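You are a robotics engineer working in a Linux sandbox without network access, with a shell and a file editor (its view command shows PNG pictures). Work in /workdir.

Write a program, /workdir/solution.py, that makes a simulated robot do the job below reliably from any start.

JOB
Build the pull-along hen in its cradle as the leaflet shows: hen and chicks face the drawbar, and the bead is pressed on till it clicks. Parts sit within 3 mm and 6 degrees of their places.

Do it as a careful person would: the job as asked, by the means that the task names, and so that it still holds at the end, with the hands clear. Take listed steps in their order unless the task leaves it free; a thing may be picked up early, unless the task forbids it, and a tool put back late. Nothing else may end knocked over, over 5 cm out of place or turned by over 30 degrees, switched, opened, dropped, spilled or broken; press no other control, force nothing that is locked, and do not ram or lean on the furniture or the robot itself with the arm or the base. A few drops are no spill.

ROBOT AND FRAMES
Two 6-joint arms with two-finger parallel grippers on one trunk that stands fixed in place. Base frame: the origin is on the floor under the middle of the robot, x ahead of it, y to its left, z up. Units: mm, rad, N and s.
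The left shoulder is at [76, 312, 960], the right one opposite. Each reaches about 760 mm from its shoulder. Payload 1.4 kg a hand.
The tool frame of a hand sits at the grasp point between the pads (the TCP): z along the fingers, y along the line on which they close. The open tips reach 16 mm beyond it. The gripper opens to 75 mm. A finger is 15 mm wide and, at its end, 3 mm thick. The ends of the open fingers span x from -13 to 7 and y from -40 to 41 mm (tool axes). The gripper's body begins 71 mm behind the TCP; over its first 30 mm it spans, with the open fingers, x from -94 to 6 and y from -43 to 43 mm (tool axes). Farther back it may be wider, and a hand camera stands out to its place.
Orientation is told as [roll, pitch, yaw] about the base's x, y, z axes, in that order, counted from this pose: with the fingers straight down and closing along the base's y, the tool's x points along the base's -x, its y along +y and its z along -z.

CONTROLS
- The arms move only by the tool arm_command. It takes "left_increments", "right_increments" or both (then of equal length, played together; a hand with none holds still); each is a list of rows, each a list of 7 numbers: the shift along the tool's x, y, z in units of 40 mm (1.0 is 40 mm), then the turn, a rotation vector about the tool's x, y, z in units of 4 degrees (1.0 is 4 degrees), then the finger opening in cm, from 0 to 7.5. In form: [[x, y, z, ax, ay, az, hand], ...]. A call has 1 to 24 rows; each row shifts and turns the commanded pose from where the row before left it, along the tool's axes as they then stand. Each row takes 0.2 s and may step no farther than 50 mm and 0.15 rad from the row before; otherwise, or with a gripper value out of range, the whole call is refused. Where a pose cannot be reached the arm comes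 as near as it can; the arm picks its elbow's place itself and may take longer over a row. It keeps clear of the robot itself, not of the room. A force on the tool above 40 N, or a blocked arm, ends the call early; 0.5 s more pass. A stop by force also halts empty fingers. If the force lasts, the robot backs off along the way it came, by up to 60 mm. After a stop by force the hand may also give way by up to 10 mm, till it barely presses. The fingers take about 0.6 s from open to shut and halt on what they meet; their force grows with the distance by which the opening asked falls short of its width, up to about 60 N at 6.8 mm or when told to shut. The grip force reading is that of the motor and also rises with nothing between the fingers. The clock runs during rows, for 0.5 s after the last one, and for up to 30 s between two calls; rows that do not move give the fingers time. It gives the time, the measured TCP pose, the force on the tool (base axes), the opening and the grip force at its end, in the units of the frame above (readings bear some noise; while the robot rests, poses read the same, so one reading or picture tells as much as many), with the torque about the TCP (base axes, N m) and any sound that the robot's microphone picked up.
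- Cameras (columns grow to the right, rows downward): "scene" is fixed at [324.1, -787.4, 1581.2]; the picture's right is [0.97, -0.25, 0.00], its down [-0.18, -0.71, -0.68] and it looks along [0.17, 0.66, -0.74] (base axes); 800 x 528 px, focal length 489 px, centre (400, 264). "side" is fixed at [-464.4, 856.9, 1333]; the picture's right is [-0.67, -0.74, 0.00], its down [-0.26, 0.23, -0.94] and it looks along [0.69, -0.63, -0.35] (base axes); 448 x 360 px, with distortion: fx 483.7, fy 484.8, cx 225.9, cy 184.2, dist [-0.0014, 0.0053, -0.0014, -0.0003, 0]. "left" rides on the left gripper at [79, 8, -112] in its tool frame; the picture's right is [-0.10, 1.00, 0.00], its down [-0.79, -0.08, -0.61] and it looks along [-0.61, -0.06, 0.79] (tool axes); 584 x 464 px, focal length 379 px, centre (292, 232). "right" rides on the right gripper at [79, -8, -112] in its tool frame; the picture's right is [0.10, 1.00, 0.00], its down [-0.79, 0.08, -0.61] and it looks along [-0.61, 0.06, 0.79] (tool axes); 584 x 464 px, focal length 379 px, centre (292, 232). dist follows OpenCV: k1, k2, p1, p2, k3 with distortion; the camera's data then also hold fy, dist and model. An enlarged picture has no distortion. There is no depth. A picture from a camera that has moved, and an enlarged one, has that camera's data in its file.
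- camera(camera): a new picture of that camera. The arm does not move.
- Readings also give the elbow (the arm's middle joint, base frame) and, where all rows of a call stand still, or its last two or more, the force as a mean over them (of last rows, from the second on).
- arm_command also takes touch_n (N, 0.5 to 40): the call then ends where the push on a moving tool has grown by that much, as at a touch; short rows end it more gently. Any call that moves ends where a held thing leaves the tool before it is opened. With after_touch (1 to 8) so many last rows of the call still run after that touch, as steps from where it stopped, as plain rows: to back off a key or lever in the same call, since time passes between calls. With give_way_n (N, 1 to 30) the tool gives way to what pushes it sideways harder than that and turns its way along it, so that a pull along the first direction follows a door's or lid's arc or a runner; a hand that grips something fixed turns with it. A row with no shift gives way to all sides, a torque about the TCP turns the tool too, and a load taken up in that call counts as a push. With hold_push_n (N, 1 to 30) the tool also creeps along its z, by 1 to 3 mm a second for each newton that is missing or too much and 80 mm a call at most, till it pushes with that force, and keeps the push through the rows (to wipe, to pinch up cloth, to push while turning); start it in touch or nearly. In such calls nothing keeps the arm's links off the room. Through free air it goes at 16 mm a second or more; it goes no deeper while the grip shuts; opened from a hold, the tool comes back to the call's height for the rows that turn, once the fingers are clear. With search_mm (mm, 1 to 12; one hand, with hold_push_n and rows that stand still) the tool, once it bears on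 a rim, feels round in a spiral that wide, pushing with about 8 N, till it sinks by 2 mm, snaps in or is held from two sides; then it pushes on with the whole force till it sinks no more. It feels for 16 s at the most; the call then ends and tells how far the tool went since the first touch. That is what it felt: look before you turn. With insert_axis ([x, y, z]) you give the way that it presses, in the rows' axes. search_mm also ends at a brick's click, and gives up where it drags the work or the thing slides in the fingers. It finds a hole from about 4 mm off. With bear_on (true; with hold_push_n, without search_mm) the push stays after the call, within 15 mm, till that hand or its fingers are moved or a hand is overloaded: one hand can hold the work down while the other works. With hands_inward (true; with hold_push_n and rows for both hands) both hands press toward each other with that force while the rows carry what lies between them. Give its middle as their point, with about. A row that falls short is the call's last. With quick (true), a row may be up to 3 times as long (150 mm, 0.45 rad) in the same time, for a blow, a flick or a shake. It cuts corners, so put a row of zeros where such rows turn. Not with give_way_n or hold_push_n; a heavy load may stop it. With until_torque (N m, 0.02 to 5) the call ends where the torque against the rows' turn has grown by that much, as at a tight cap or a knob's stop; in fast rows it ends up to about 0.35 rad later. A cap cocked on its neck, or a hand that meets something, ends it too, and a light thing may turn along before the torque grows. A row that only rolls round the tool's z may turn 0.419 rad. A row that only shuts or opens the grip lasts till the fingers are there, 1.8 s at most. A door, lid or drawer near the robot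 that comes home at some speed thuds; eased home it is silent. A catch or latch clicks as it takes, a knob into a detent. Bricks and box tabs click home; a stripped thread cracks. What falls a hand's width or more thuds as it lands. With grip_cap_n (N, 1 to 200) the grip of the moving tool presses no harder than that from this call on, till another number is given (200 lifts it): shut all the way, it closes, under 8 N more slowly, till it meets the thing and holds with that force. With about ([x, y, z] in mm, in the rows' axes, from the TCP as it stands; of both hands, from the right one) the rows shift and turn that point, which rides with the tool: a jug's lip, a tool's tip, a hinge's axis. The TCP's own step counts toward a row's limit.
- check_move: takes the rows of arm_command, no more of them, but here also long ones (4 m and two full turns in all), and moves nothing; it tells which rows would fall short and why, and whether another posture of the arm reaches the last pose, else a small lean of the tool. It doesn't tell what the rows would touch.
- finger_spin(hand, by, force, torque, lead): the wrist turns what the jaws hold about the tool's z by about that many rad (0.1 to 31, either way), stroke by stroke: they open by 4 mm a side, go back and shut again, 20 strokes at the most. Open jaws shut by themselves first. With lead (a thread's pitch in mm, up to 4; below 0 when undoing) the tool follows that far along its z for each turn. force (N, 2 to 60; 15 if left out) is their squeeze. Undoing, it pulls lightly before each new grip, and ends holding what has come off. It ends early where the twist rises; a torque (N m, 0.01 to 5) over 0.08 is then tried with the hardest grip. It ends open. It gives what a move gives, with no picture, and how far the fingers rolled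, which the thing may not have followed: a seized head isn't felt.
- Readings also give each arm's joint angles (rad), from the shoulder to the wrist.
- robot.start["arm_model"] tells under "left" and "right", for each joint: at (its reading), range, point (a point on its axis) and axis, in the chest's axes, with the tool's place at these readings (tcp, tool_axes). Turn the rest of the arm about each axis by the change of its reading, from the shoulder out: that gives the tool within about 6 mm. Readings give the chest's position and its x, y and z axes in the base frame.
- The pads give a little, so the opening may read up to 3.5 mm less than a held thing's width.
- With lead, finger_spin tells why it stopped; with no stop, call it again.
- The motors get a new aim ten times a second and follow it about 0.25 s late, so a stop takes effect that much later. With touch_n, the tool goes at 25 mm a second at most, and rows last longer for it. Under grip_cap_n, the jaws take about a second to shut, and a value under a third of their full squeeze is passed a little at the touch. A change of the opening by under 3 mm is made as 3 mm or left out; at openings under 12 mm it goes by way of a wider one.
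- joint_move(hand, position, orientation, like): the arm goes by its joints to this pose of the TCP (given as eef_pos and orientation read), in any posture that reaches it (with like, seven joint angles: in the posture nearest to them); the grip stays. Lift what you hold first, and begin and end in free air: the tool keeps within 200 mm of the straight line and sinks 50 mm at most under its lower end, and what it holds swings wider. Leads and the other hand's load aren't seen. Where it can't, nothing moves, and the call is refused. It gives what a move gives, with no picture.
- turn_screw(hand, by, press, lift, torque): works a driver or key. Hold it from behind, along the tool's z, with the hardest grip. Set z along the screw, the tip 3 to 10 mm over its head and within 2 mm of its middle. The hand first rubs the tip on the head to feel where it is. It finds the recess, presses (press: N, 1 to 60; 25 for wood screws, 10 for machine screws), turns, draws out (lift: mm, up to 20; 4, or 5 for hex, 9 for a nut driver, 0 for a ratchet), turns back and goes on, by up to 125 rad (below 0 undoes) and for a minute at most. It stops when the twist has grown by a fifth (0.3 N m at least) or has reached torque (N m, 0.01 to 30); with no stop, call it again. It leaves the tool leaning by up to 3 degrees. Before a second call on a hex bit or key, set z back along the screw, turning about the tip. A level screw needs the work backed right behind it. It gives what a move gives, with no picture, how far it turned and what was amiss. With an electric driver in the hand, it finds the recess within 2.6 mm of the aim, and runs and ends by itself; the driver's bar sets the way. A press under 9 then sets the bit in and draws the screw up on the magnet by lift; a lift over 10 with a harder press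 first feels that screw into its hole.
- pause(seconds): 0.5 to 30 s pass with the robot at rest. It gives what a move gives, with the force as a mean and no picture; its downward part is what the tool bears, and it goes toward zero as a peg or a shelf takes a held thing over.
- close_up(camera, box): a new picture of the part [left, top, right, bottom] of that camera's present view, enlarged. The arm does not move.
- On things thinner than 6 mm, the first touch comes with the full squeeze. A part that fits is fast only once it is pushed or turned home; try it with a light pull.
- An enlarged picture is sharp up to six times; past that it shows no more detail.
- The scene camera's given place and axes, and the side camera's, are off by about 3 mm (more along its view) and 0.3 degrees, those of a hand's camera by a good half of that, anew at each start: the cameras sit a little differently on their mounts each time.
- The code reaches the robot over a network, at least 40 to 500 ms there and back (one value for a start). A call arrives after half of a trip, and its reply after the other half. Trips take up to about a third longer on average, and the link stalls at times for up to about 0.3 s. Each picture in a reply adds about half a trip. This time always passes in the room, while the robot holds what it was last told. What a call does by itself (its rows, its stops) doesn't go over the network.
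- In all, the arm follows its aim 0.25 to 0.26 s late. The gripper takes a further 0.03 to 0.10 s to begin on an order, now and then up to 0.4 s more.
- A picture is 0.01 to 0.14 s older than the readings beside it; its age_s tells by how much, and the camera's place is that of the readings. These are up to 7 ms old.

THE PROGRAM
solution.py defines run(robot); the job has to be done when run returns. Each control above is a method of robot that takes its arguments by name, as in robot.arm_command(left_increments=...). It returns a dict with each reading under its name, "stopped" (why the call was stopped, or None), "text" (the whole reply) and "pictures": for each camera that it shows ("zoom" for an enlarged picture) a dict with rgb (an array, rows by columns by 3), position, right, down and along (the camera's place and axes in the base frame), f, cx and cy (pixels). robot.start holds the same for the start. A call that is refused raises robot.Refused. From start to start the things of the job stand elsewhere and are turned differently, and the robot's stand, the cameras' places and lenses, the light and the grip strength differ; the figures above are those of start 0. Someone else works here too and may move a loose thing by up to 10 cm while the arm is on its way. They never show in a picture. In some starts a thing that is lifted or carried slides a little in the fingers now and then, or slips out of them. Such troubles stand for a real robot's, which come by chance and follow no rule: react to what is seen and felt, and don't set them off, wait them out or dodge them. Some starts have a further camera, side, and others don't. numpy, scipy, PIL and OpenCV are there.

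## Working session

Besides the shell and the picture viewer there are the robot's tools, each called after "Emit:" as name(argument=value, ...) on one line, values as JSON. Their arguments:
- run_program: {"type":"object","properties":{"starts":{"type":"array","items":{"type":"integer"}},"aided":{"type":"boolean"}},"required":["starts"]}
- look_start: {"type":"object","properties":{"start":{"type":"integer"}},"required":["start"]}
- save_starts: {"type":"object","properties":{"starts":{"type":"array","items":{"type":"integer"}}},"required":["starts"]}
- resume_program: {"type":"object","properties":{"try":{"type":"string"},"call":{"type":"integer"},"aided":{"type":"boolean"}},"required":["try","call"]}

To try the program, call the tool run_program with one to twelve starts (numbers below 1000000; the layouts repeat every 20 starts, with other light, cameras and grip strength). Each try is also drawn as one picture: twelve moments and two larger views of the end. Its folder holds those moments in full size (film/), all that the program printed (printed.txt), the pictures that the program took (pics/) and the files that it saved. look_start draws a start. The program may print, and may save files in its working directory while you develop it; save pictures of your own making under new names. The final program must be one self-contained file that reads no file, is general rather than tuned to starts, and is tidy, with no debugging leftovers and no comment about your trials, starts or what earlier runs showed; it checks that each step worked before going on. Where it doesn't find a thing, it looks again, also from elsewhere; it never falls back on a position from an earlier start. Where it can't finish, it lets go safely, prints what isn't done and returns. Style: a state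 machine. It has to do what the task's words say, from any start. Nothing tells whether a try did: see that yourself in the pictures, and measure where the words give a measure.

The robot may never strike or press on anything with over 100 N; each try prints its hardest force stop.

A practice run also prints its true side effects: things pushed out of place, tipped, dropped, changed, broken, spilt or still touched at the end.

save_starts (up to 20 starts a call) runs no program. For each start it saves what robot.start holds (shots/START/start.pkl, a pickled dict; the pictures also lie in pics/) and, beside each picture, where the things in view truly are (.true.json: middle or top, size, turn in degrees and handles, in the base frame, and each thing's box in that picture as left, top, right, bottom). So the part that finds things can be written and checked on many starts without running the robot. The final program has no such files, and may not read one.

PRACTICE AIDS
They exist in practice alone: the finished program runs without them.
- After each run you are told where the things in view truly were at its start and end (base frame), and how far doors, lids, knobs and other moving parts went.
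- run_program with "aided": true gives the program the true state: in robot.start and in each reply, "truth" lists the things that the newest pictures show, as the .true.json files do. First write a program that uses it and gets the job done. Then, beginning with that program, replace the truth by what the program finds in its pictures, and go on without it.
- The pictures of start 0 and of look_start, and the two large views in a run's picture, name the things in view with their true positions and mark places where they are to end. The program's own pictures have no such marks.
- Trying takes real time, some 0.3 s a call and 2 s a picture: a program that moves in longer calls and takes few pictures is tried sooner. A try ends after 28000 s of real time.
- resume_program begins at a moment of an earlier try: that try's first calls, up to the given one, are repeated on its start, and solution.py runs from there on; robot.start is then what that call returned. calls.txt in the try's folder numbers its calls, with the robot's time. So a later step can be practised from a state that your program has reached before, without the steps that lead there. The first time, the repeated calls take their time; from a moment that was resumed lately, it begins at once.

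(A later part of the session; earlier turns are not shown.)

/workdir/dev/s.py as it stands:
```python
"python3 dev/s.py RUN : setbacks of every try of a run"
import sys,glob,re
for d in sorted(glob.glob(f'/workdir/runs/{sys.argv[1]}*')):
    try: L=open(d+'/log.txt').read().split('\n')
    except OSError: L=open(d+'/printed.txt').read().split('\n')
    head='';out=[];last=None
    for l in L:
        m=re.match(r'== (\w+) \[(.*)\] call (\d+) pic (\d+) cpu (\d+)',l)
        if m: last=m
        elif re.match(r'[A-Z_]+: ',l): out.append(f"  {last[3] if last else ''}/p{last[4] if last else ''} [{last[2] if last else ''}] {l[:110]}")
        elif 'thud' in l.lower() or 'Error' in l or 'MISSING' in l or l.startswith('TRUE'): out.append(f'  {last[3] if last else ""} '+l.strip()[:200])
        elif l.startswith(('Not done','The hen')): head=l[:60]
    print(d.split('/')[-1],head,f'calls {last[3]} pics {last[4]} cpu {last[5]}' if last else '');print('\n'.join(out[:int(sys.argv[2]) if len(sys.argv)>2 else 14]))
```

Emit:
run_program(starts=[112,113,114,115,116,117,118,119,120,121,122,123])

```text
start 112: the program ran to its end; ended at 126 s after 72 calls; force stops 0; side effects: none; picture: runs/062_start112/film.png
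truly, at the start (base frame, mm): red wheel middle [648.0, 319.0, 773.0], turned -104.0 degrees; walnut linchpin middle [581.0, 361.0, 763.0], turned -104.0 degrees; red wheel middle [626.0, 228.0, 773.0], turned -104.0 degrees; walnut linchpin middle [570.0, 314.0, 763.0], turned -104.0 degrees; red wheel middle [716.0, 302.0, 773.0], turned -104.0 degrees; walnut linchpin middle [558.0, 268.0, 763.0], turned -104.0 degrees; red wheel middle [694.0, 211.0, 773.0], turned -104.0 degrees; walnut linchpin middle [547.0, 221.0, 763.0], turned -104.0 degrees; walnut drawbar middle [469.0, 339.0, 745.0], turned -99.0 degrees; wooden hen middle [614.0, -511.0, 816.0], turned -115.0 degrees; walnut wing middle [479.0, -445.0, 764.0], turned -115.0 degrees; walnut wing middle [447.0, -513.0, 764.0], turned -115.0 degrees; red comb middle [507.0, -385.0, 768.0], turned -115.0 degrees; teal tail feather middle [577.0, -411.0, 786.0], turned -115.0 degrees; orange tail feather middle [546.0, -478.0, 784.0], turned -115.0 degrees; blue tail feather middle [515.0, -544.0, 776.0], turned -115.0 degrees
truly, at the end (base frame, mm): red wheel middle [648.0, 319.0, 773.0], turned -104.0 degrees; walnut linchpin middle [581.0, 361.0, 763.0], turned -104.0 degrees; red wheel middle [626.0, 228.0, 773.0], turned -104.0 degrees; walnut linchpin middle [570.0, 314.0, 763.0], turned -104.0 degrees; red wheel middle [716.0, 302.0, 773.0], turned -104.0 degrees; walnut linchpin middle [558.0, 268.0, 763.0], turned -104.0 degrees; red wheel middle [694.0, 211.0, 773.0], turned -104.0 degrees; walnut linchpin middle [547.0, 221.0, 763.0], turned -104.0 degrees; walnut drawbar middle [469.0, 339.0, 745.0], turned -99.0 degrees; wooden hen middle [614.0, -511.0, 816.0], turned -115.0 degrees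; walnut wing middle [479.0, -445.0, 764.0], turned -115.0 degrees; walnut wing middle [447.0, -513.0, 764.0], turned -115.0 degrees; red comb middle [507.0, -385.0, 768.0], turned -115.0 degrees; teal tail feather middle [577.0, -411.0, 786.0], turned -115.0 degrees; orange tail feather middle [546.0, -478.0, 784.0], turned -115.0 degrees; blue tail feather middle [515.0, -544.0, 776.0], turned -115.0 degrees

start 113: the program ran to its end; ended at 1786 s after 1201 calls; force stops 0; side effects: none; picture: runs/062_start113/film.png
truly, at the start (base frame, mm): red wheel middle [600.0, 257.0, 773.0], turned -83.0 degrees; walnut linchpin middle [522.0, 273.0, 763.0], turned -83.0 degrees; red wheel middle [611.0, 164.0, 773.0], turned -83.0 degrees; walnut linchpin middle [528.0, 225.0, 763.0], turned -83.0 degrees; red wheel middle [669.0, 266.0, 773.0], turned -83.0 degrees; walnut linchpin middle [534.0, 177.0, 763.0], turned -83.0 degrees; red wheel middle [681.0, 173.0, 773.0], turned -83.0 degrees; walnut linchpin middle [540.0, 130.0, 763.0], turned -83.0 degrees; walnut drawbar middle [418.0, 251.0, 745.0], turned -98.0 degrees; wooden hen middle [635.0, -426.0, 816.0], turned -78.0 degrees; walnut wing middle [488.0, -454.0, 764.0], turned -78.0 degrees; walnut wing middle [504.0, -529.0, 764.0], turned -78.0 degrees; red comb middle [474.0, -390.0, 768.0], turned -78.0 degrees; teal tail feather middle [546.0, -368.0, 786.0], turned -78.0 degrees; orange tail feather middle [562.0, -440.0, 784.0], turned -78.0 degrees; blue tail feather middle [577.0, -512.0, 776.0], turned -78.0 degrees
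truly, at the end (base frame, mm): red wheel middle [508.0, -207.0, 785.0], turned -91.0 degrees; walnut linchpin middle [613.0, 7.0, 790.0], turned -77.0 degrees; red wheel middle [590.0, -208.0, 785.0], turned -91.0 degrees; walnut linchpin middle [490.0, 9.0, 790.0], turned -77.0 degrees; red wheel middle [592.0, 8.0, 785.0], turned -91.0 degrees; walnut linchpin middle [486.0, -207.0, 791.0], turned -136.0 degrees; red wheel middle [510.0, 9.0, 785.0], turned -91.0 degrees; walnut linchpin middle [611.0, -209.0, 790.0], turned -128.0 degrees; walnut drawbar middle [552.0, 74.0, 802.0], turned -91.0 degrees; wooden hen middle [551.0, -27.0, 850.0], turned -90.0 degrees; walnut wing middle [566.0, -31.0, 843.0], turned -90.0 degrees; walnut wing middle [535.0, -31.0, 843.0], turned -90.0 degrees; red comb middle [551.0, 6.0, 924.0], turned -91.0 degrees; teal tail feather middle [550.0, -46.0, 898.0], turned -90.0 degrees; orange tail feather middle [551.0, -68.0, 896.0], turned -90.0 degrees; blue tail feather middle [551.0, -93.0, 888.0], turned -90.0 degrees

start 114: the program ran to its end; ended at 1625 s after 1216 calls; force stops 0; side effects: none; picture: runs/062_start114/film.png
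truly, at the start (base frame, mm): red wheel middle [602.0, 293.0, 773.0], turned -74.0 degrees; walnut linchpin middle [523.0, 297.0, 763.0], turned -74.0 degrees; red wheel middle [628.0, 203.0, 773.0], turned -74.0 degrees; walnut linchpin middle [536.0, 251.0, 763.0], turned -74.0 degrees; red wheel middle [669.0, 312.0, 773.0], turned -74.0 degrees; walnut linchpin middle [549.0, 205.0, 763.0], turned -74.0 degrees; red wheel middle [695.0, 222.0, 773.0], turned -74.0 degrees; walnut linchpin middle [562.0, 158.0, 763.0], turned -74.0 degrees; walnut drawbar middle [370.0, 274.0, 745.0], turned -68.0 degrees; wooden hen middle [628.0, -418.0, 816.0], turned -78.0 degrees; walnut wing middle [481.0, -445.0, 764.0], turned -78.0 degrees; walnut wing middle [496.0, -520.0, 764.0], turned -78.0 degrees; red comb middle [468.0, -381.0, 768.0], turned -78.0 degrees; teal tail feather middle [540.0, -360.0, 786.0], turned -78.0 degrees; orange tail feather middle [555.0, -432.0, 784.0], turned -78.0 degrees; blue tail feather middle [569.0, -504.0, 776.0], turned -78.0 degrees
truly, at the end (base frame, mm): red wheel middle [508.0, -208.0, 785.0], turned -90.0 degrees; walnut linchpin middle [488.0, 8.0, 791.0], turned -78.0 degrees; red wheel middle [590.0, -208.0, 785.0], turned -90.0 degrees; walnut linchpin middle [611.0, 8.0, 791.0], turned -66.0 degrees; red wheel middle [590.0, 8.0, 785.0], turned -90.0 degrees; walnut linchpin middle [487.0, -208.0, 791.0], turned -118.0 degrees; red wheel middle [507.0, 8.0, 785.0], turned -90.0 degrees; walnut linchpin middle [611.0, -208.0, 791.0], turned -113.0 degrees; walnut drawbar middle [549.0, 74.0, 802.0], turned -90.0 degrees; wooden hen middle [549.0, -27.0, 850.0], turned -90.0 degrees; walnut wing middle [565.0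, -31.0, 843.0], turned -90.0 degrees; walnut wing middle [534.0, -31.0, 843.0], turned -90.0 degrees; red comb middle [549.0, 6.0, 924.0], turned -90.0 degrees; teal tail feather middle [549.0, -45.0, 898.0], turned -90.0 degrees; orange tail feather middle [549.0, -68.0, 896.0], turned -90.0 degrees; blue tail feather middle [549.0, -93.0, 888.0], turned -90.0 degrees

start 115: the program ran to its end; ended at 883 s after 619 calls; force stops 0; side effects: none; picture: runs/062_start115/film.png
truly, at the start (base frame, mm): red wheel middle [574.0, 273.0, 773.0], turned -102.0 degrees; walnut linchpin middle [505.0, 314.0, 763.0], turned -102.0 degrees; red wheel middle [554.0, 182.0, 773.0], turned -102.0 degrees; walnut linchpin middle [495.0, 267.0, 763.0], turned -102.0 degrees; red wheel middle [642.0, 259.0, 773.0], turned -102.0 degrees; walnut linchpin middle [485.0, 220.0, 763.0], turned -102.0 degrees; red wheel middle [622.0, 167.0, 773.0], turned -102.0 degrees; walnut linchpin middle [475.0, 173.0, 763.0], turned -102.0 degrees; walnut drawbar middle [405.0, 300.0, 745.0], turned -88.0 degrees; wooden hen middle [717.0, -459.0, 816.0], turned -95.0 degrees; walnut wing middle [568.0, -442.0, 764.0], turned -95.0 degrees; walnut wing middle [561.0, -518.0, 764.0], turned -95.0 degrees; red comb middle [574.0, -376.0, 768.0], turned -95.0 degrees; teal tail feather middle [649.0, -377.0, 786.0], turned -95.0 degrees; orange tail feather middle [642.0, -450.0, 784.0], turned -95.0 degrees; blue tail feather middle [636.0, -524.0, 776.0], turned -95.0 degrees
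truly, at the end (base frame, mm): red wheel middle [509.0, 9.0, 785.0], turned -90.0 degrees; walnut linchpin middle [612.0, 9.0, 790.0], turned -103.0 degrees; red wheel middle [510.0, -207.0, 785.0], turned -90.0 degrees; walnut linchpin middle [489.0, 8.0, 792.0], turned -102.0 degrees; red wheel middle [592.0, 9.0, 785.0], turned -90.0 degrees; walnut linchpin middle [489.0, -207.0, 790.0], turned -153.0 degrees; red wheel middle [592.0, -207.0, 785.0], turned -90.0 degrees; walnut linchpin middle [612.0, -207.0, 791.0], turned -152.0 degrees; walnut drawbar middle [550.0, 75.0, 802.0], turned -90.0 degrees; wooden hen middle [763.0, -328.0, 778.0], turned -23.0 degrees; walnut wing middle [568.0, -442.0, 764.0], turned -95.0 degrees; walnut wing middle [561.0, -518.0, 764.0], turned -95.0 degrees; red comb middle [574.0, -376.0, 768.0], turned -95.0 degrees; teal tail feather middle [649.0, -377.0, 786.0], turned -95.0 degrees; orange tail feather middle [642.0, -450.0, 784.0], turned -95.0 degrees; blue tail feather middle [636.0, -524.0, 776.0], turned -95.0 degrees

start 116: the program ran to its end; ended at 1844 s after 1082 calls; force stops 0; side effects: none; picture: runs/062_start116/film.png
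truly, at the start (base frame, mm): red wheel middle [591.0, 338.0, 773.0], turned -95.0 degrees; walnut linchpin middle [518.0, 369.0, 763.0], turned -95.0 degrees; red wheel middle [584.0, 245.0, 773.0], turned -95.0 degrees; walnut linchpin middle [515.0, 321.0, 763.0], turned -95.0 degrees; red wheel middle [661.0, 333.0, 773.0], turned -95.0 degrees; walnut linchpin middle [511.0, 273.0, 763.0], turned -95.0 degrees; red wheel middle [654.0, 239.0, 773.0], turned -95.0 degrees; walnut linchpin middle [507.0, 226.0, 763.0], turned -95.0 degrees; walnut drawbar middle [405.0, 251.0, 745.0], turned -81.0 degrees; wooden hen middle [632.0, -495.0, 816.0], turned -108.0 degrees; walnut wing middle [490.0, -447.0, 764.0], turned -108.0 degrees; walnut wing middle [466.0, -519.0, 764.0], turned -108.0 degrees; red comb middle [510.0, -384.0, 768.0], turned -108.0 degrees; teal tail feather middle [583.0, -401.0, 786.0], turned -108.0 degrees; orange tail feather middle [561.0, -471.0, 784.0], turned -108.0 degrees; blue tail feather middle [538.0, -541.0, 776.0], turned -108.0 degrees
truly, at the end (base frame, mm): red wheel middle [509.0, -208.0, 785.0], turned -90.0 degrees; walnut linchpin middle [488.0, -208.0, 790.0], turned -114.0 degrees; red wheel middle [592.0, 8.0, 785.0], turned -90.0 degrees; walnut linchpin middle [489.0, 8.0, 790.0], turned -89.0 degrees; red wheel middle [509.0, 9.0, 785.0], turned -90.0 degrees; walnut linchpin middle [612.0, 9.0, 791.0], turned -90.0 degrees; red wheel middle [592.0, -208.0, 785.0], turned -90.0 degrees; walnut linchpin middle [612.0, -208.0, 790.0], turned -134.0 degrees; walnut drawbar middle [551.0, 75.0, 802.0], turned -91.0 degrees; wooden hen middle [550.0, -27.0, 850.0], turned -90.0 degrees; walnut wing middle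 [534.0, -31.0, 843.0], turned -91.0 degrees; walnut wing middle [566.0, -31.0, 843.0], turned -90.0 degrees; red comb middle [550.0, 6.0, 924.0], turned -90.0 degrees; teal tail feather middle [550.0, -45.0, 898.0], turned -90.0 degrees; orange tail feather middle [550.0, -68.0, 896.0], turned -90.0 degrees; blue tail feather middle [550.0, -93.0, 888.0], turned -90.0 degrees

start 117: the program ran to its end; ended at 1682 s after 1157 calls; force stops 0; side effects: none; picture: runs/062_start117/film.png
truly, at the start (base frame, mm): red wheel middle [625.0, 321.0, 773.0], turned -101.0 degrees; walnut linchpin middle [556.0, 359.0, 763.0], turned -101.0 degrees; red wheel middle [608.0, 228.0, 773.0], turned -101.0 degrees; walnut linchpin middle [547.0, 312.0, 763.0], turned -101.0 degrees; red wheel middle [694.0, 308.0, 773.0], turned -101.0 degrees; walnut linchpin middle [538.0, 265.0, 763.0], turned -101.0 degrees; red wheel middle [677.0, 216.0, 773.0], turned -101.0 degrees; walnut linchpin middle [530.0, 217.0, 763.0], turned -101.0 degrees; walnut drawbar middle [414.0, 282.0, 745.0], turned -94.0 degrees; wooden hen middle [624.0, -421.0, 816.0], turned -80.0 degrees; walnut wing middle [476.0, -443.0, 764.0], turned -80.0 degrees; walnut wing middle [489.0, -518.0, 764.0], turned -80.0 degrees; red comb middle [464.0, -378.0, 768.0], turned -80.0 degrees; teal tail feather middle [537.0, -360.0, 786.0], turned -80.0 degrees; orange tail feather middle [550.0, -432.0, 784.0], turned -80.0 degrees; blue tail feather middle [563.0, -505.0, 776.0], turned -80.0 degrees
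truly, at the end (base frame, mm): red wheel middle [591.0, 8.0, 785.0], turned -90.0 degrees; walnut linchpin middle [612.0, 8.0, 790.0], turned -102.0 degrees; red wheel middle [509.0, -208.0, 785.0], turned -90.0 degrees; walnut linchpin middle [612.0, -208.0, 790.0], turned -136.0 degrees; red wheel middle [509.0, 8.0, 785.0], turned -90.0 degrees; walnut linchpin middle [488.0, 9.0, 791.0], turned -89.0 degrees; red wheel middle [591.0, -208.0, 785.0], turned -90.0 degrees; walnut linchpin middle [488.0, -208.0, 791.0], turned -154.0 degrees; walnut drawbar middle [550.0, 75.0, 802.0], turned -90.0 degrees; wooden hen middle [550.0, -27.0, 850.0], turned -90.0 degrees; walnut wing middle [565.0, -31.0, 843.0], turned -90.0 degrees; walnut wing middle [534.0, -31.0, 843.0], turned -90.0 degrees; red comb middle [550.0, 6.0, 924.0], turned -90.0 degrees; teal tail feather middle [550.0, -46.0, 898.0], turned -90.0 degrees; orange tail feather middle [550.0, -69.0, 896.0], turned -90.0 degrees; blue tail feather middle [550.0, -93.0, 888.0], turned -90.0 degrees

start 118: the program ran to its end; ended at 1898 s after 1097 calls; force stops 0; side effects: none; picture: runs/062_start118/film.png
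truly, at the start (base frame, mm): red wheel middle [597.0, 279.0, 773.0], turned -125.0 degrees; walnut linchpin middle [550.0, 343.0, 763.0], turned -125.0 degrees; red wheel middle [542.0, 203.0, 773.0], turned -125.0 degrees; walnut linchpin middle [523.0, 304.0, 763.0], turned -125.0 degrees; red wheel middle [654.0, 239.0, 773.0], turned -125.0 degrees; walnut linchpin middle [495.0, 265.0, 763.0], turned -125.0 degrees; red wheel middle [599.0, 162.0, 773.0], turned -125.0 degrees; walnut linchpin middle [467.0, 226.0, 763.0], turned -125.0 degrees; walnut drawbar middle [360.0, 282.0, 745.0], turned -85.0 degrees; wooden hen middle [659.0, -453.0, 816.0], turned -93.0 degrees; walnut wing middle [509.0, -442.0, 764.0], turned -93.0 degrees; walnut wing middle [505.0, -518.0, 764.0], turned -93.0 degrees; red comb middle [513.0, -376.0, 768.0], turned -93.0 degrees; teal tail feather middle [588.0, -374.0, 786.0], turned -93.0 degrees; orange tail feather middle [584.0, -447.0, 784.0], turned -93.0 degrees; blue tail feather middle [580.0, -521.0, 776.0], turned -93.0 degrees
truly, at the end (base frame, mm): red wheel middle [508.0, 8.0, 785.0], turned -90.0 degrees; walnut linchpin middle [487.0, -208.0, 790.0], turned -138.0 degrees; red wheel middle [507.0, -208.0, 785.0], turned -90.0 degrees; walnut linchpin middle [611.0, 8.0, 790.0], turned -131.0 degrees; red wheel middle [591.0, 8.0, 785.0], turned -90.0 degrees; walnut linchpin middle [487.0, 8.0, 790.0], turned -126.0 degrees; red wheel middle [590.0, -207.0, 785.0], turned -90.0 degrees; walnut linchpin middle [611.0, -207.0, 791.0], turned -175.0 degrees; walnut drawbar middle [549.0, 75.0, 802.0], turned -90.0 degrees; wooden hen middle [549.0, -27.0, 850.0], turned -90.0 degrees; walnut wing middle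 [565.0, -31.0, 843.0], turned -90.0 degrees; walnut wing middle [533.0, -31.0, 843.0], turned -90.0 degrees; red comb middle [549.0, 6.0, 924.0], turned -90.0 degrees; teal tail feather middle [549.0, -45.0, 898.0], turned -90.0 degrees; orange tail feather middle [549.0, -68.0, 896.0], turned -90.0 degrees; blue tail feather middle [549.0, -93.0, 888.0], turned -90.0 degrees

start 119: the program ran to its end; ended at 1674 s after 1201 calls; force stops 0; side effects: none; picture: runs/062_start119/film.png
truly, at the start (base frame, mm): red wheel middle [560.0, 259.0, 773.0], turned -71.0 degrees; walnut linchpin middle [481.0, 259.0, 763.0], turned -71.0 degrees; red wheel middle [590.0, 170.0, 773.0], turned -71.0 degrees; walnut linchpin middle [496.0, 213.0, 763.0], turned -71.0 degrees; red wheel middle [626.0, 282.0, 773.0], turned -71.0 degrees; walnut linchpin middle [512.0, 168.0, 763.0], turned -71.0 degrees; red wheel middle [656.0, 193.0, 773.0], turned -71.0 degrees; walnut linchpin middle [527.0, 122.0, 763.0], turned -71.0 degrees; walnut drawbar middle [397.0, 299.0, 745.0], turned -58.0 degrees; wooden hen middle [675.0, -391.0, 816.0], turned -64.0 degrees; walnut wing middle [538.0, -454.0, 764.0], turned -64.0 degrees; walnut wing middle [571.0, -522.0, 764.0], turned -64.0 degrees; red comb middle [510.0, -394.0, 768.0], turned -64.0 degrees; teal tail feather middle [575.0, -356.0, 786.0], turned -64.0 degrees; orange tail feather middle [607.0, -422.0, 784.0], turned -64.0 degrees; blue tail feather middle [639.0, -489.0, 776.0], turned -64.0 degrees
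truly, at the end (base frame, mm): red wheel middle [508.0, -208.0, 785.0], turned -90.0 degrees; walnut linchpin middle [611.0, 8.0, 790.0], turned -66.0 degrees; red wheel middle [591.0, -207.0, 785.0], turned -90.0 degrees; walnut linchpin middle [487.0, 8.0, 790.0], turned -53.0 degrees; red wheel middle [590.0, 8.0, 785.0], turned -90.0 degrees; walnut linchpin middle [487.0, -208.0, 791.0], turned -113.0 degrees; red wheel middle [508.0, 8.0, 785.0], turned -90.0 degrees; walnut linchpin middle [612.0, -208.0, 791.0], turned -114.0 degrees; walnut drawbar middle [549.0, 75.0, 802.0], turned -90.0 degrees; wooden hen middle [550.0, -27.0, 850.0], turned -90.0 degrees; walnut wing middle [565.0, -31.0, 843.0], turned -90.0 degrees; walnut wing middle [534.0, -31.0, 843.0], turned -91.0 degrees; red comb middle [549.0, 6.0, 924.0], turned -90.0 degrees; teal tail feather middle [550.0, -45.0, 898.0], turned -89.0 degrees; orange tail feather middle [550.0, -68.0, 896.0], turned -90.0 degrees; blue tail feather middle [550.0, -92.0, 888.0], turned -90.0 degrees

start 120: the program ran to its end; ended at 1843 s after 1111 calls; force stops 0; side effects: none; picture: runs/062_start120/film.png
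truly, at the start (base frame, mm): red wheel middle [576.0, 337.0, 773.0], turned -71.0 degrees; walnut linchpin middle [497.0, 337.0, 763.0], turned -71.0 degrees; red wheel middle [606.0, 248.0, 773.0], turned -71.0 degrees; red wheel middle [642.0, 359.0, 773.0], turned -71.0 degrees; walnut linchpin middle [527.0, 246.0, 763.0], turned -71.0 degrees; red wheel middle [672.0, 270.0, 773.0], turned -71.0 degrees; walnut linchpin middle [543.0, 200.0, 763.0], turned -71.0 degrees; walnut drawbar middle [389.0, 251.0, 745.0], turned -100.0 degrees; wooden hen middle [636.0, -454.0, 816.0], turned -99.0 degrees; walnut wing middle [488.0, -427.0, 764.0], turned -99.0 degrees; walnut wing middle [477.0, -503.0, 764.0], turned -99.0 degrees; red comb middle [499.0, -362.0, 768.0], turned -99.0 degrees; teal tail feather middle [574.0, -368.0, 786.0], turned -99.0 degrees; orange tail feather middle [562.0, -441.0, 784.0], turned -99.0 degrees; blue tail feather middle [551.0, -513.0, 776.0], turned -99.0 degrees; wooden chick middle [429.0, -354.0, 778.0], turned -99.0 degrees
truly, at the end (base frame, mm): red wheel middle [509.0, -207.0, 785.0], turned -90.0 degrees; walnut linchpin middle [490.0, 8.0, 790.0], turned -77.0 degrees; red wheel middle [591.0, -208.0, 785.0], turned -90.0 degrees; walnut linchpin middle [488.0, -208.0, 790.0], turned -79.0 degrees; red wheel middle [592.0, 8.0, 785.0], turned -90.0 degrees; walnut linchpin middle [613.0, 8.0, 790.0], turned -68.0 degrees; red wheel middle [510.0, 9.0, 785.0], turned -90.0 degrees; walnut linchpin middle [611.0, -208.0, 791.0], turned -114.0 degrees; walnut drawbar middle [551.0, 75.0, 802.0], turned -91.0 degrees; wooden hen middle [551.0, -27.0, 850.0], turned -90.0 degrees; walnut wing middle [535.0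, -31.0, 843.0], turned -90.0 degrees; walnut wing middle [566.0, -31.0, 843.0], turned -90.0 degrees; red comb middle [551.0, 6.0, 924.0], turned -90.0 degrees; teal tail feather middle [551.0, -46.0, 898.0], turned -91.0 degrees; orange tail feather middle [550.0, -68.0, 896.0], turned -90.0 degrees; blue tail feather middle [550.0, -93.0, 888.0], turned -90.0 degrees

start 121: the program ran to its end; ended at 1581 s after 1074 calls; force stops 0; side effects: none; picture: runs/062_start121/film.png
truly, at the start (base frame, mm): red wheel middle [579.0, 276.0, 773.0], turned -85.0 degrees; walnut linchpin middle [502.0, 295.0, 763.0], turned -85.0 degrees; red wheel middle [586.0, 182.0, 773.0], turned -85.0 degrees; walnut linchpin middle [506.0, 247.0, 763.0], turned -85.0 degrees; red wheel middle [649.0, 281.0, 773.0], turned -85.0 degrees; walnut linchpin middle [510.0, 199.0, 763.0], turned -85.0 degrees; red wheel middle [656.0, 188.0, 773.0], turned -85.0 degrees; walnut linchpin middle [514.0, 151.0, 763.0], turned -85.0 degrees; walnut drawbar middle [379.0, 311.0, 745.0], turned -60.0 degrees; wooden hen middle [657.0, -399.0, 816.0], turned -88.0 degrees; walnut wing middle [507.0, -401.0, 764.0], turned -88.0 degrees; walnut wing middle [510.0, -477.0, 764.0], turned -88.0 degrees; red comb middle [505.0, -335.0, 768.0], turned -88.0 degrees; teal tail feather middle [579.0, -327.0, 786.0], turned -88.0 degrees; orange tail feather middle [582.0, -400.0, 784.0], turned -88.0 degrees; blue tail feather middle [584.0, -474.0, 776.0], turned -88.0 degrees
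truly, at the end (base frame, mm): red wheel middle [508.0, -208.0, 785.0], turned -90.0 degrees; walnut linchpin middle [488.0, 8.0, 790.0], turned -89.0 degrees; red wheel middle [590.0, -208.0, 785.0], turned -90.0 degrees; walnut linchpin middle [612.0, 8.0, 790.0], turned -77.0 degrees; red wheel middle [591.0, 8.0, 785.0], turned -90.0 degrees; walnut linchpin middle [487.0, -208.0, 791.0], turned -137.0 degrees; red wheel middle [508.0, 8.0, 785.0], turned -90.0 degrees; walnut linchpin middle [611.0, -208.0, 791.0], turned -130.0 degrees; walnut drawbar middle [550.0, 74.0, 802.0], turned -91.0 degrees; wooden hen middle [550.0, -27.0, 850.0], turned -90.0 degrees; walnut wing middle [565.0, -31.0, 843.0], turned -90.0 degrees; walnut wing middle [534.0, -31.0, 843.0], turned -90.0 degrees; red comb middle [549.0, 6.0, 924.0], turned -90.0 degrees; teal tail feather middle [550.0, -45.0, 898.0], turned -91.0 degrees; orange tail feather middle [550.0, -68.0, 896.0], turned -90.0 degrees; blue tail feather middle [550.0, -93.0, 888.0], turned -90.0 degrees

start 122: the program ran to its end; ended at 1682 s after 1187 calls; force stops 0; side effects: none; picture: runs/062_start122/film.png
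truly, at the start (base frame, mm): red wheel middle [633.0, 325.0, 773.0], turned -89.0 degrees; walnut linchpin middle [558.0, 349.0, 763.0], turned -89.0 degrees; red wheel middle [636.0, 232.0, 773.0], turned -89.0 degrees; walnut linchpin middle [559.0, 301.0, 763.0], turned -89.0 degrees; red wheel middle [703.0, 327.0, 773.0], turned -89.0 degrees; walnut linchpin middle [560.0, 253.0, 763.0], turned -89.0 degrees; red wheel middle [706.0, 233.0, 773.0], turned -89.0 degrees; walnut linchpin middle [561.0, 205.0, 763.0], turned -89.0 degrees; walnut drawbar middle [451.0, 236.0, 745.0], turned -91.0 degrees; wooden hen middle [633.0, -471.0, 816.0], turned -94.0 degrees; walnut wing middle [483.0, -458.0, 764.0], turned -94.0 degrees; walnut wing middle [478.0, -534.0, 764.0], turned -94.0 degrees; red comb middle [488.0, -392.0, 768.0], turned -94.0 degrees; teal tail feather middle [563.0, -391.0, 786.0], turned -94.0 degrees; orange tail feather middle [558.0, -464.0, 784.0], turned -94.0 degrees; blue tail feather middle [553.0, -538.0, 776.0], turned -94.0 degrees
truly, at the end (base frame, mm): red wheel middle [510.0, -208.0, 785.0], turned -90.0 degrees; walnut linchpin middle [488.0, 8.0, 790.0], turned -102.0 degrees; red wheel middle [592.0, -208.0, 785.0], turned -90.0 degrees; walnut linchpin middle [613.0, -208.0, 790.0], turned -125.0 degrees; red wheel middle [591.0, 8.0, 785.0], turned -90.0 degrees; walnut linchpin middle [612.0, 8.0, 790.0], turned -90.0 degrees; red wheel middle [509.0, 8.0, 785.0], turned -90.0 degrees; walnut linchpin middle [488.0, -207.0, 790.0], turned -89.0 degrees; walnut drawbar middle [550.0, 75.0, 802.0], turned -90.0 degrees; wooden hen middle [550.0, -27.0, 850.0], turned -90.0 degrees; walnut wing middle [566.0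, -31.0, 843.0], turned -90.0 degrees; walnut wing middle [535.0, -31.0, 843.0], turned -90.0 degrees; red comb middle [550.0, 6.0, 924.0], turned -90.0 degrees; teal tail feather middle [550.0, -45.0, 898.0], turned -90.0 degrees; orange tail feather middle [550.0, -69.0, 896.0], turned -90.0 degrees; blue tail feather middle [550.0, -93.0, 888.0], turned -90.0 degrees

start 123: the program ran to its end; ended at 1825 s after 1202 calls; force stops 0; side effects: none; picture: runs/062_start123/film.png
truly, at the start (base frame, mm): red wheel middle [578.0, 312.0, 773.0], turned -109.0 degrees; walnut linchpin middle [515.0, 360.0, 763.0], turned -109.0 degrees; red wheel middle [547.0, 224.0, 773.0], turned -109.0 degrees; walnut linchpin middle [499.0, 315.0, 763.0], turned -109.0 degrees; red wheel middle [644.0, 290.0, 773.0], turned -109.0 degrees; walnut linchpin middle [484.0, 270.0, 763.0], turned -109.0 degrees; red wheel middle [613.0, 201.0, 773.0], turned -109.0 degrees; walnut linchpin middle [468.0, 224.0, 763.0], turned -109.0 degrees; walnut drawbar middle [371.0, 292.0, 745.0], turned -59.0 degrees; wooden hen middle [683.0, -490.0, 816.0], turned -105.0 degrees; walnut wing middle [539.0, -449.0, 764.0], turned -105.0 degrees; walnut wing middle [520.0, -523.0, 764.0], turned -105.0 degrees; red comb middle [555.0, -385.0, 768.0], turned -105.0 degrees; teal tail feather middle [629.0, -399.0, 786.0], turned -105.0 degrees; orange tail feather middle [611.0, -469.0, 784.0], turned -105.0 degrees; blue tail feather middle [592.0, -541.0, 776.0], turned -105.0 degrees
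truly, at the end (base frame, mm): red wheel middle [508.0, -208.0, 785.0], turned -90.0 degrees; walnut linchpin middle [487.0, -208.0, 790.0], turned -138.0 degrees; red wheel middle [592.0, 7.0, 785.0], turned -90.0 degrees; walnut linchpin middle [489.0, 8.0, 791.0], turned -114.0 degrees; red wheel middle [509.0, 8.0, 785.0], turned -90.0 degrees; walnut linchpin middle [612.0, 8.0, 790.0], turned -102.0 degrees; red wheel middle [590.0, -209.0, 785.0], turned -90.0 degrees; walnut linchpin middle [611.0, -209.0, 791.0], turned -158.0 degrees; walnut drawbar middle [551.0, 74.0, 802.0], turned -90.0 degrees; wooden hen middle [550.0, -28.0, 850.0], turned -90.0 degrees; walnut wing middle [566.0, -32.0, 843.0], turned -90.0 degrees; walnut wing middle [535.0, -32.0, 843.0], turned -90.0 degrees; red comb middle [550.0, 5.0, 924.0], turned -90.0 degrees; teal tail feather middle [550.0, -46.0, 898.0], turned -90.0 degrees; orange tail feather middle [550.0, -69.0, 896.0], turned -89.0 degrees; blue tail feather middle [550.0, -93.0, 888.0], turned -90.0 degrees
```

```bash
cd /workdir; python3 dev/s.py 062 30 | cut -c1-240; python3 -c "
import cv2,glob
for s in range(112,124):
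    f=sorted(glob.glob(f'runs/062_start{s}/pics/*.png'))[:3];print(s,[round(float(cv2.imread(x).mean()),1) for x in f])"
```

```text
062_start112 Not done: rear right wheel, rear left wheel, front right whe calls 70 pics 46 cpu 20
  0 found ['cradle MISSING', 'tray1 MISSING', 'tray2 MISSING', 'bar MISSING', ('bead', [468.1, 303.4, 740.0], np.float64(-37.0))]
  32/p26 [rear right wheel] SEARCH: the cradle is nowhere to be seen
  50/p36 [rear right wheel] SEARCH: the cradle is nowhere to be seen
062_start113 The hen is built. calls 1199 pics 409 cpu 275

062_start114 The hen is built. calls 1214 pics 429 cpu 248
  303/p124 [front left wheel] CHECK: the front left wheel does not sit well
  836/p280 [left wing] CHECK: the left wing does not sit well
  856/p285 [blue feather] REACH: the right arm cannot reach
062_start115 Not done: hen, right wing, left wing, blue feather, orange f calls 619 pics 196 cpu 147
  0 found [('cradle', [552.0, -100.5, 796.6], np.float64(-0.3)), ('tray1', [577.3, 272.9, 739.9], np.float64(-12.2)), ('tray2', [716.5, -460.0, 740.0], np.float64(-5.5)), ('bar', [409.2, 281.4, 740.1], np
  576/p175 [hen] APPROACH: the right arm was stopped: stopped in row 5 (right hand): the held thing left the tool; the commande
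  578/p175 [hen] APPROACH: the hen is not where it was
  585 TRUE STUDY hen  [ 714. -296.  791.] pic 187 -> [ 718. -325.  794.] up [-0.06 -0.98  0.2 ] sure 1.33 rival 0.21 cpu 7
  606 TRUE STUDY hen  [ 758. -332.  791.] pic 196 -> [ 764. -327.  779.] up [-0.87 -0.48 -0.06] sure 1.14 rival 0.18 cpu 7
  619/p196 [hen] SLIDE: the hen lies out of reach
  619/p196 [hen] SLIDE: the hen lies out of reach
  619/p196 [hen] SLIDE: the hen lies out of reach
062_start116 The hen is built. calls 1080 pics 364 cpu 274
  301/p98 [rear right linchpin] CHECK: the rear right linchpin does not sit well
062_start117 The hen is built. calls 1155 pics 414 cpu 258

062_start118 The hen is built. calls 1095 pics 385 cpu 261

062_start119 The hen is built. calls 1199 pics 415 cpu 297
  864/p270 [orange feather] REACH: the orange is not where it was
  870 TRUE STUDY orange held [ 428. -158.  843.] pic 276 -> [ 428. -158.  844.] up [ 0.38 -0.58  0.72] sure 0.00 rival -0.94 moved [ 0.71 -0.    0.89  0.16 -0.14 -0.5 ] cpu 4
062_start120 The hen is built. calls 1109 pics 384 cpu 231
  135/p50 [rear left wheel] CHECK: the rear left wheel does not sit well
  545/p167 [bead] REACH: the bead is not where it was
062_start121 The hen is built. calls 1072 pics 372 cpu 254

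062_start122 The hen is built. calls 1185 pics 416 cpu 293
  210/p72 [front left wheel] APPROACH: the left arm was stopped: stopped in row 4 (left hand): the held thing left the tool; the commanded 
  211 TRUE STUDY wheel  [738. 216. 767.] pic 80 -> [745. 230. 762.] up [ 0.79 -0.53 -0.32] sure 1.19 rival -0.50 cpu 5
  239 TRUE STUDY wheel held [745. 231. 779.] pic 87 -> [744. 230. 779.] up [ 0.77 -0.55 -0.33] sure 1.15 rival -0.26 moved [-0.57  0.07 -0.78 -1.27  0.14  0.38] cpu 5
062_start123 The hen is built. calls 1200 pics 441 cpu 307
  531/p173 [bead] APPROACH: the left arm was stopped: stopped in row 6 (left hand): the held thing left the tool; the commanded 
  532 TRUE STUDY bead  [494. 160. 751.] pic 180 -> [496. 162. 752.] up [-1.   -0.03  0.09] sure 0.97 rival 0.75 cpu 13
  556 TRUE STUDY bead held [498. 163. 773.] pic 186 -> [498. 162. 772.] up [-0.99  0.07  0.08] sure 0.73 rival 0.63 moved [ 1.35  0.65  1.06  0.09 -0.46 -5.67] cpu 12
112 [3.0, 4.4, 4.7]
113 [95.0, 99.7, 104.5]
114 [104.7, 109.6, 111.4]
115 [98.5, 112.7, 99.7]
116 [95.2, 92.8, 98.0]
117 [92.8, 93.3, 104.8]
118 [93.4, 104.8, 90.8]
119 [101.6, 107.1, 94.0]
120 [109.9, 100.1, 100.7]
121 [104.8, 98.6, 88.0]
122 [128.5, 135.0, 112.2]
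123 [96.6, 103.3, 104.3]
```

```bash
cd /workdir && ls runs/062_start112/pics | head -50 | tr '\n' ' '; rm -f /tmp/a.png; python3 -c "
import cv2,glob,numpy as np
F=sorted(glob.glob('runs/062_start112/pics/*.png'))
ims=[cv2.imread(f) for f in F]
for f,i in list(zip(F,ims))[:16]: print(f.split('/')[-1],i.shape,i.mean((0,1)).round(2),np.percentile(i,[5,50,95,99.9]))
"
```

```text
000_left.png (464, 584, 3) [2.17 3.08 3.83] [ 0.  2.  9. 17.]
000_right.png (464, 584, 3) [3.47 4.57 5.29] [  0.   2.   9. 163.]
000_scene.png (528, 800, 3) [3.83 4.9  5.45] [  0.   2.  16. 143.]
000_side.png (360, 448, 3) [4.33 5.34 5.98] [  0.   2.  16. 135.]
001_zoom.png (528, 800, 3) [1.91 3.47 4.66] [ 0.  3.  7. 14.]
002_zoom.png (528, 800, 3) [1.89 3.42 4.59] [ 0.  3.  7. 14.]
003_zoom.png (528, 800, 3) [1.94 3.58 4.81] [ 0.  3.  8. 14.]
004_zoom.png (528, 800, 3) [1.87 3.37 4.52] [ 0.  3.  7. 13.]
007_left.png (464, 584, 3) [1.38 1.59 1.84] [ 0.  1.  5. 10.]
008_zoom.png (464, 584, 3) [1.29 1.49 1.76] [0. 1. 5. 9.]
009_zoom.png (464, 584, 3) [1.48 1.56 1.89] [ 0.  1.  5. 10.]
010_zoom.png (464, 584, 3) [1.32 1.64 1.89] [0. 1. 5. 9.]
011_zoom.png (464, 584, 3) [1.61 2.11 2.78] [ 0.  2.  6. 11.]
014_left.png (464, 584, 3) [1.33 1.49 1.91] [ 0.  1.  5. 10.]
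015_zoom.png (464, 584, 3) [1.38 1.5  1.85] [0. 1. 5. 9.]
016_zoom.png (464, 584, 3) [1.09 1.15 1.88] [0. 1. 5. 9.]
```

```bash
cd /workdir && dev/v 062_start115 560 620 | cut -c1-220 | head -70
```

```text
= check 561 p170
 judge bead left right GOOD [0 0 0.3 0.3 0.2 0]
= choose 563 p172
 -> hen right cost 2.3 grip w 49.1 dir [0.8 -0.2 -0.5]
= reach 563 p172
= grasp 567 p173
 in hand [-1.2 -0.1 -0.1 -0.1 0.8 -0.3] gap 48.3 width 49.1
= route 576 p175
 -> hen right cost 0.8 put hen [0 0 0 0 0 0]
= approach 576 p175
APPROACH: the right arm was stopped: stopped in row 5 (right hand): the held thing left the tool; the commanded pose is now the measured one
= recover 578 p175
= route 578 p175
 -> hen right cost 3.3 put hen [0 0 0 0 0 0]
= approach 578 p175
 watch [14.4 -23.0 21.0 -0.1 1.5 -0.8] hold [0 0 0 0 0 0] ch [0.1 0.9 -0.2]
APPROACH: the hen is not where it was
= recover 585 p179
= search 585 p179
TRUE STUDY hen [714. -296. 791.] pic 187 -> [718. -325. 794.] up [0 -0.9 0.2] sure 1.3 rival 0.2 cpu 7
= choose 599 p187
= slide 599 p187
= search 606 p188
TRUE STUDY hen [758. -332. 791.] pic 196 -> [764. -327. 779.] up [-0.8 -0.4 0] sure 1.1 rival 0.1 cpu 7
= choose 619 p196
= slide 619 p196
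SLIDE: the hen lies out of reach
= recover 619 p196
= choose 619 p196
= slide 619 p196
SLIDE: the hen lies out of reach
= recover 619 p196
= choose 619 p196
= slide 619 p196
SLIDE: the hen lies out of reach
= recover 619 p196
Not done: hen, right wing, left wing, blue feather, orange feather, teal feather, comb, first chick, second chick, third chick
```

```bash
cd /workdir/dev && rm -f /tmp/a.png && python3 show.py 062_start115 /tmp/a.png 3 0.7 180 183 185 189 192 194; sed -n '/def slide/,/def route/p' ../src/m_job.py; sed -n '/^PUSHING_GAP/,$p' ../src/k_travel.py | head -120
```

```text
    def slide(self):
        """Pushes a fallen part that cannot be gripped to a better place."""
        cell, part = self.cell, self.part
        self.setbacks[self.seat] += 1
        arm, pose, stroke, shift = best_slide(cell, part)
        self.move, self.attempt, planned = Move(arm=arm), (arm, pose), part.pose
        set_opening(cell, arm, PUSHING_GAP)
        travel(cell, arm, shifted(pose, 28 * Z))
        self.sight()
        arm.escape, self.suspect = 30 * Z - 6 * unit(stroke), part
        pose = shifted(pose, (place(part.pose, part.shape.middle) - place(planned, part.shape.middle)) * [1, 1, 0])
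        arm.settle(shifted(pose, 8 * Z), (2, 2, 2), fingertip(pose), np.eye(3))
        arm.settle(pose, (2, 2, 1), fingertip(pose), np.eye(3))
        part.put(None, shifted(part.pose, shift), STILL)
        arm.go(shifted(pose, stroke), pace=6)
        arm.get_clear()
        return State.SEARCH

    def route(self):
PUSHING_GAP = 6.0


def fingertip(axes):
    """The point of shut fingers that meets a level face first."""
    return [1.4, 0, TIP + 0.8] - np.multiply.outer(np.clip(30 * axes[..., 2, 0], -5, 5), X)


def bearing_pose(cell, arm, spots, others):
    """Where shut fingertips can bear down on one of some spots, clear of the other tool's poses; and the cost."""
    random, count = np.random.default_rng(0), 5000
    angles = random.uniform(-1, 1, (count, 3)) * [180, 60, 10 if len(spots) == 1 else 30]
    axes = Rotation.from_euler("ZYX", angles, degrees=True).as_matrix() @ HAND_DOWN
    tools = frames(random.choice(spots, count) - np.einsum("nij,nj->ni", axes, fingertip(axes)), axes)
    cost = strain(arm, tools, 20 * Z) + 12 * (1 + tools[:, 2, 2])
    other = np.vstack([arm_balls(arm.other, T, arm.other.gap + LEAVING_PLAY) for T in others])
    order = np.argsort(cost)[:min(300, np.isfinite(cost).sum())]
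    if len(order):
        order = order[cell.obstacles().clearance(hand_balls(shifted(tools[order], 7 * Z), 0 * order)) > 4.5]
    room = np.array([between_balls(bulk_balls(arm, T), other) for T in tools[order]])
    if not np.any(room > BULK_ROOM):
        return None, np.inf
    cost = np.where(room > BULK_ROOM, cost[order] + 100 / np.clip(room, 1, 120), np.inf)
    return tools[order[cost.argmin()]], cost.min()


def come_to_bear(cell, arm, pose):
    """Brings shut fingertips to just above a pose."""
    set_opening(cell, arm, 0)
    travel(cell, arm, shifted(pose, 28 * Z))
    arm.escape = 30 * Z
    arm.settle(shifted(pose, 8 * Z), (1.5, 1.5, 3), fingertip(pose), np.eye(3))


def bear_down(arm, pose, depth):
    """Presses ever harder with the fingertips until they have sunk by some depth, and tells how far they sank."""
    tip, force, sunk = fingertip(pose), 8.0, 0.0
    for _ in range(15):
        arm.press(shifted(pose, -(sunk + 1) * Z), -force * Z, tip)
        miss = arm.miss(pose, tip)
        if np.linalg.norm(miss[:2]) > 7:
            break
        moving, sunk = -miss[2] > sunk + 1.2, max(sunk, -miss[2])
        if sunk > depth + 1 or not moving and force >= (FIRM if sunk > depth - 2.5 else HARDEST):
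            break
        force += 3 * (not moving)
    return sunk


def holding_pose(cell, arm, side, work):
    """Where an arm can press on one side of the chassis while the other works; None if nowhere."""
    spots = place(cell.chassis.pose, [(side * HOLD_OFFSET, y, 0) for y in range(-165, 135, 3)])
    return bearing_pose(cell, arm, spots, work)[0]


def hold_down(cell, arm, side, work):
    """Presses on one side of the chassis until the arm is told to get clear; tells whether there is room to."""
    pose = holding_pose(cell, arm, side, work)
    if pose is not None:
        come_to_bear(cell, arm, pose)
        arm.go(pose, pace=3, pressing=True)
        arm.press(pose, -HOLD_FORCE * Z, fingertip(pose))
        cell.chassis.jostle()
    return pose is not None


def touching_poses(arm, spot, obstacles):
    """Poses in which an arm has room to bring its fingertips down to a spot."""
    axes = Rotation.random(40000, random_state=0).as_matrix()
    tools = frames(spot - np.einsum("nij,nj->ni", axes, fingertip(axes)), axes)
    tools = tools[np.isfinite(strain(arm, tools, 28 * Z)) & (tools[:, 2, 2] < -0.4)]
    if len(tools):
        hands = hand_balls(tools, np.full(len(tools), PUSHING_GAP))
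        tools[:, 2, 3] += spot[2] - (hands[..., 2] - hands[..., 3]).min(1)
        tools = tools[obstacles.clearance(hands[:, PALM]) > 0]
    return tools


def slides(arm, part, obstacles):
    """Ways for an arm's fingertips to push a lying part: the cost, their first pose, their stroke, the part's shift."""
    random, count = np.random.default_rng(0), 8000
    points, itself = place(part.pose, part.shape.sparse), Obstacles([(part.shape, part.pose)])
    middle = np.r_[points[:, :2].mean(0), max(points[:, 2].min(), TABLE) + 2]
    tools = touching_poses(arm, middle, obstacles)
    if not len(tools):
        return
    shifts = random.normal(0, 75, (count, 3)) * [1, 1, 0]
    tools = shifted(random.choice(tools, count), -unit(shifts) * random.uniform(8, part.shape.radius + 25, (count, 1)))
    cost = strain(arm, tools, 28 * Z) + strain(arm, shifted(tools, shifts), 28 * Z) + 6 * (1 + tools[:, 2, 2])
    ends, margin = (middle + shifts)[:, :2], part.shape.radius + 25
    sane = np.all((ends > WHOLE_TABLE[0] + margin) & (ends < WHOLE_TABLE[1] - [0, margin]), 1)
    sane &= np.isfinite(cost) & (np.linalg.norm(shifts, axis=1) > 20)
    body = np.c_[points, np.ones(len(points))][points[:, 2] > middle[2] + 2]
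    least, shares, reached = min(obstacles.clearance(body) - 0.5, 2), np.linspace(0, 1, 12)[:, None, None], set()
    for k in (k for k in np.argsort(cost) if sane[k] and tuple(shifts[k] // 20) not in reached):
        hand, shift = hand_balls(tools[k], PUSHING_GAP), np.append(shifts[k], 0)
        if itself.clearance(hand) > 3 and obstacles.clearance(hand) > 1.2:
            run_up = 2 * np.argmax(itself.clearance(hand + 22 * shares * unit(shift)) < 0)
            stroke = shift + run_up * unit(shift)
            if (run_up and obstacles.clearance(hand + shares * stroke).min() > 1.2
                    and obstacles.clearance(body + shares * shift).min() > least):
                reached.add(tuple(shifts[k] // 20))
                yield cost[k], tools[k], stroke[:3], shifts[k]


def best_slide(cell, part):
    """The arm and its way to push a fallen part to where it offers the most grips, or else far."""
    obstacles, grips, plans = cell.obstacles([part]), grips_for(part.kind, True), []
    some = Grips(grips.frames[::5], grips.widths[::5], grips.costs[::5])
    obstacles.depth += 20
    for arm in cell.arms.values():
        for cost, tool, stroke, shift in slides(arm, part, obstacles):
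            poses = shifted(part.pose, shift) @ likenesses(part.kind)[::3]
            offered = Stop(arm, some, poses, 0, 20 * Z, TAKING_PLAY, obstacles, 0.4).workable(2)
            length = np.linalg.norm(shift)
            merit = np.log(np.exp(-offered.costs / 4).sum()) - length / 150 if len(offered.costs) else length / 100 - 20
            plans.append((merit - cost / 10 - shift[0] / 50, arm, tool, stroke, shift))
    if not plans:
        raise Setback(f"the {part.kind} lies out of reach")
    return max(plans, key=lambda plan: plan[0])[1:]
```

View /tmp/a.png

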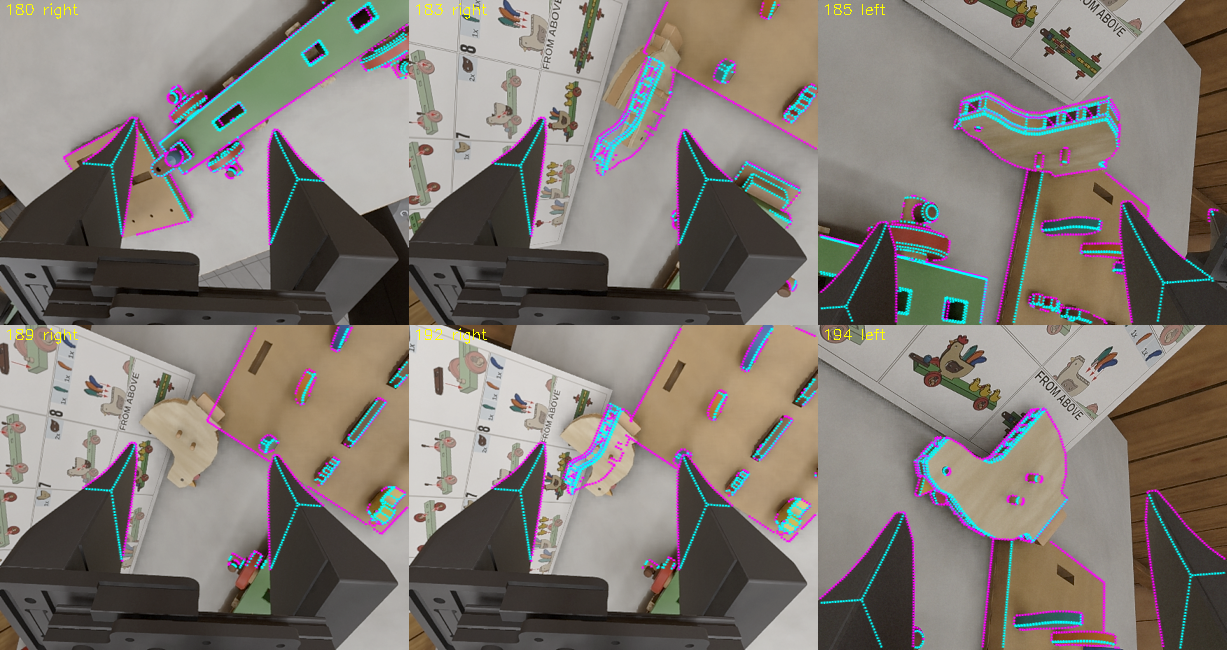

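```bash
cd /workdir && rm -f /tmp/a.png; python3 -c "
import cv2,glob,numpy as np
d='runs/062_start112/pics/'
def L(n,g,s=1.5): return cv2.resize(np.clip(cv2.GaussianBlur(cv2.imread(d+n).astype(np.float32),(0,0),s)*g,0,255).astype(np.uint8),(584,440))
cv2.imwrite('/tmp/a.png',np.vstack([np.hstack([L('000_scene.png',30,1),L('001_zoom.png',35,2)]),np.hstack([L('007_left.png',70,2),L('011_zoom.png',60,2)])]))
"
```

```text
(no output)
```

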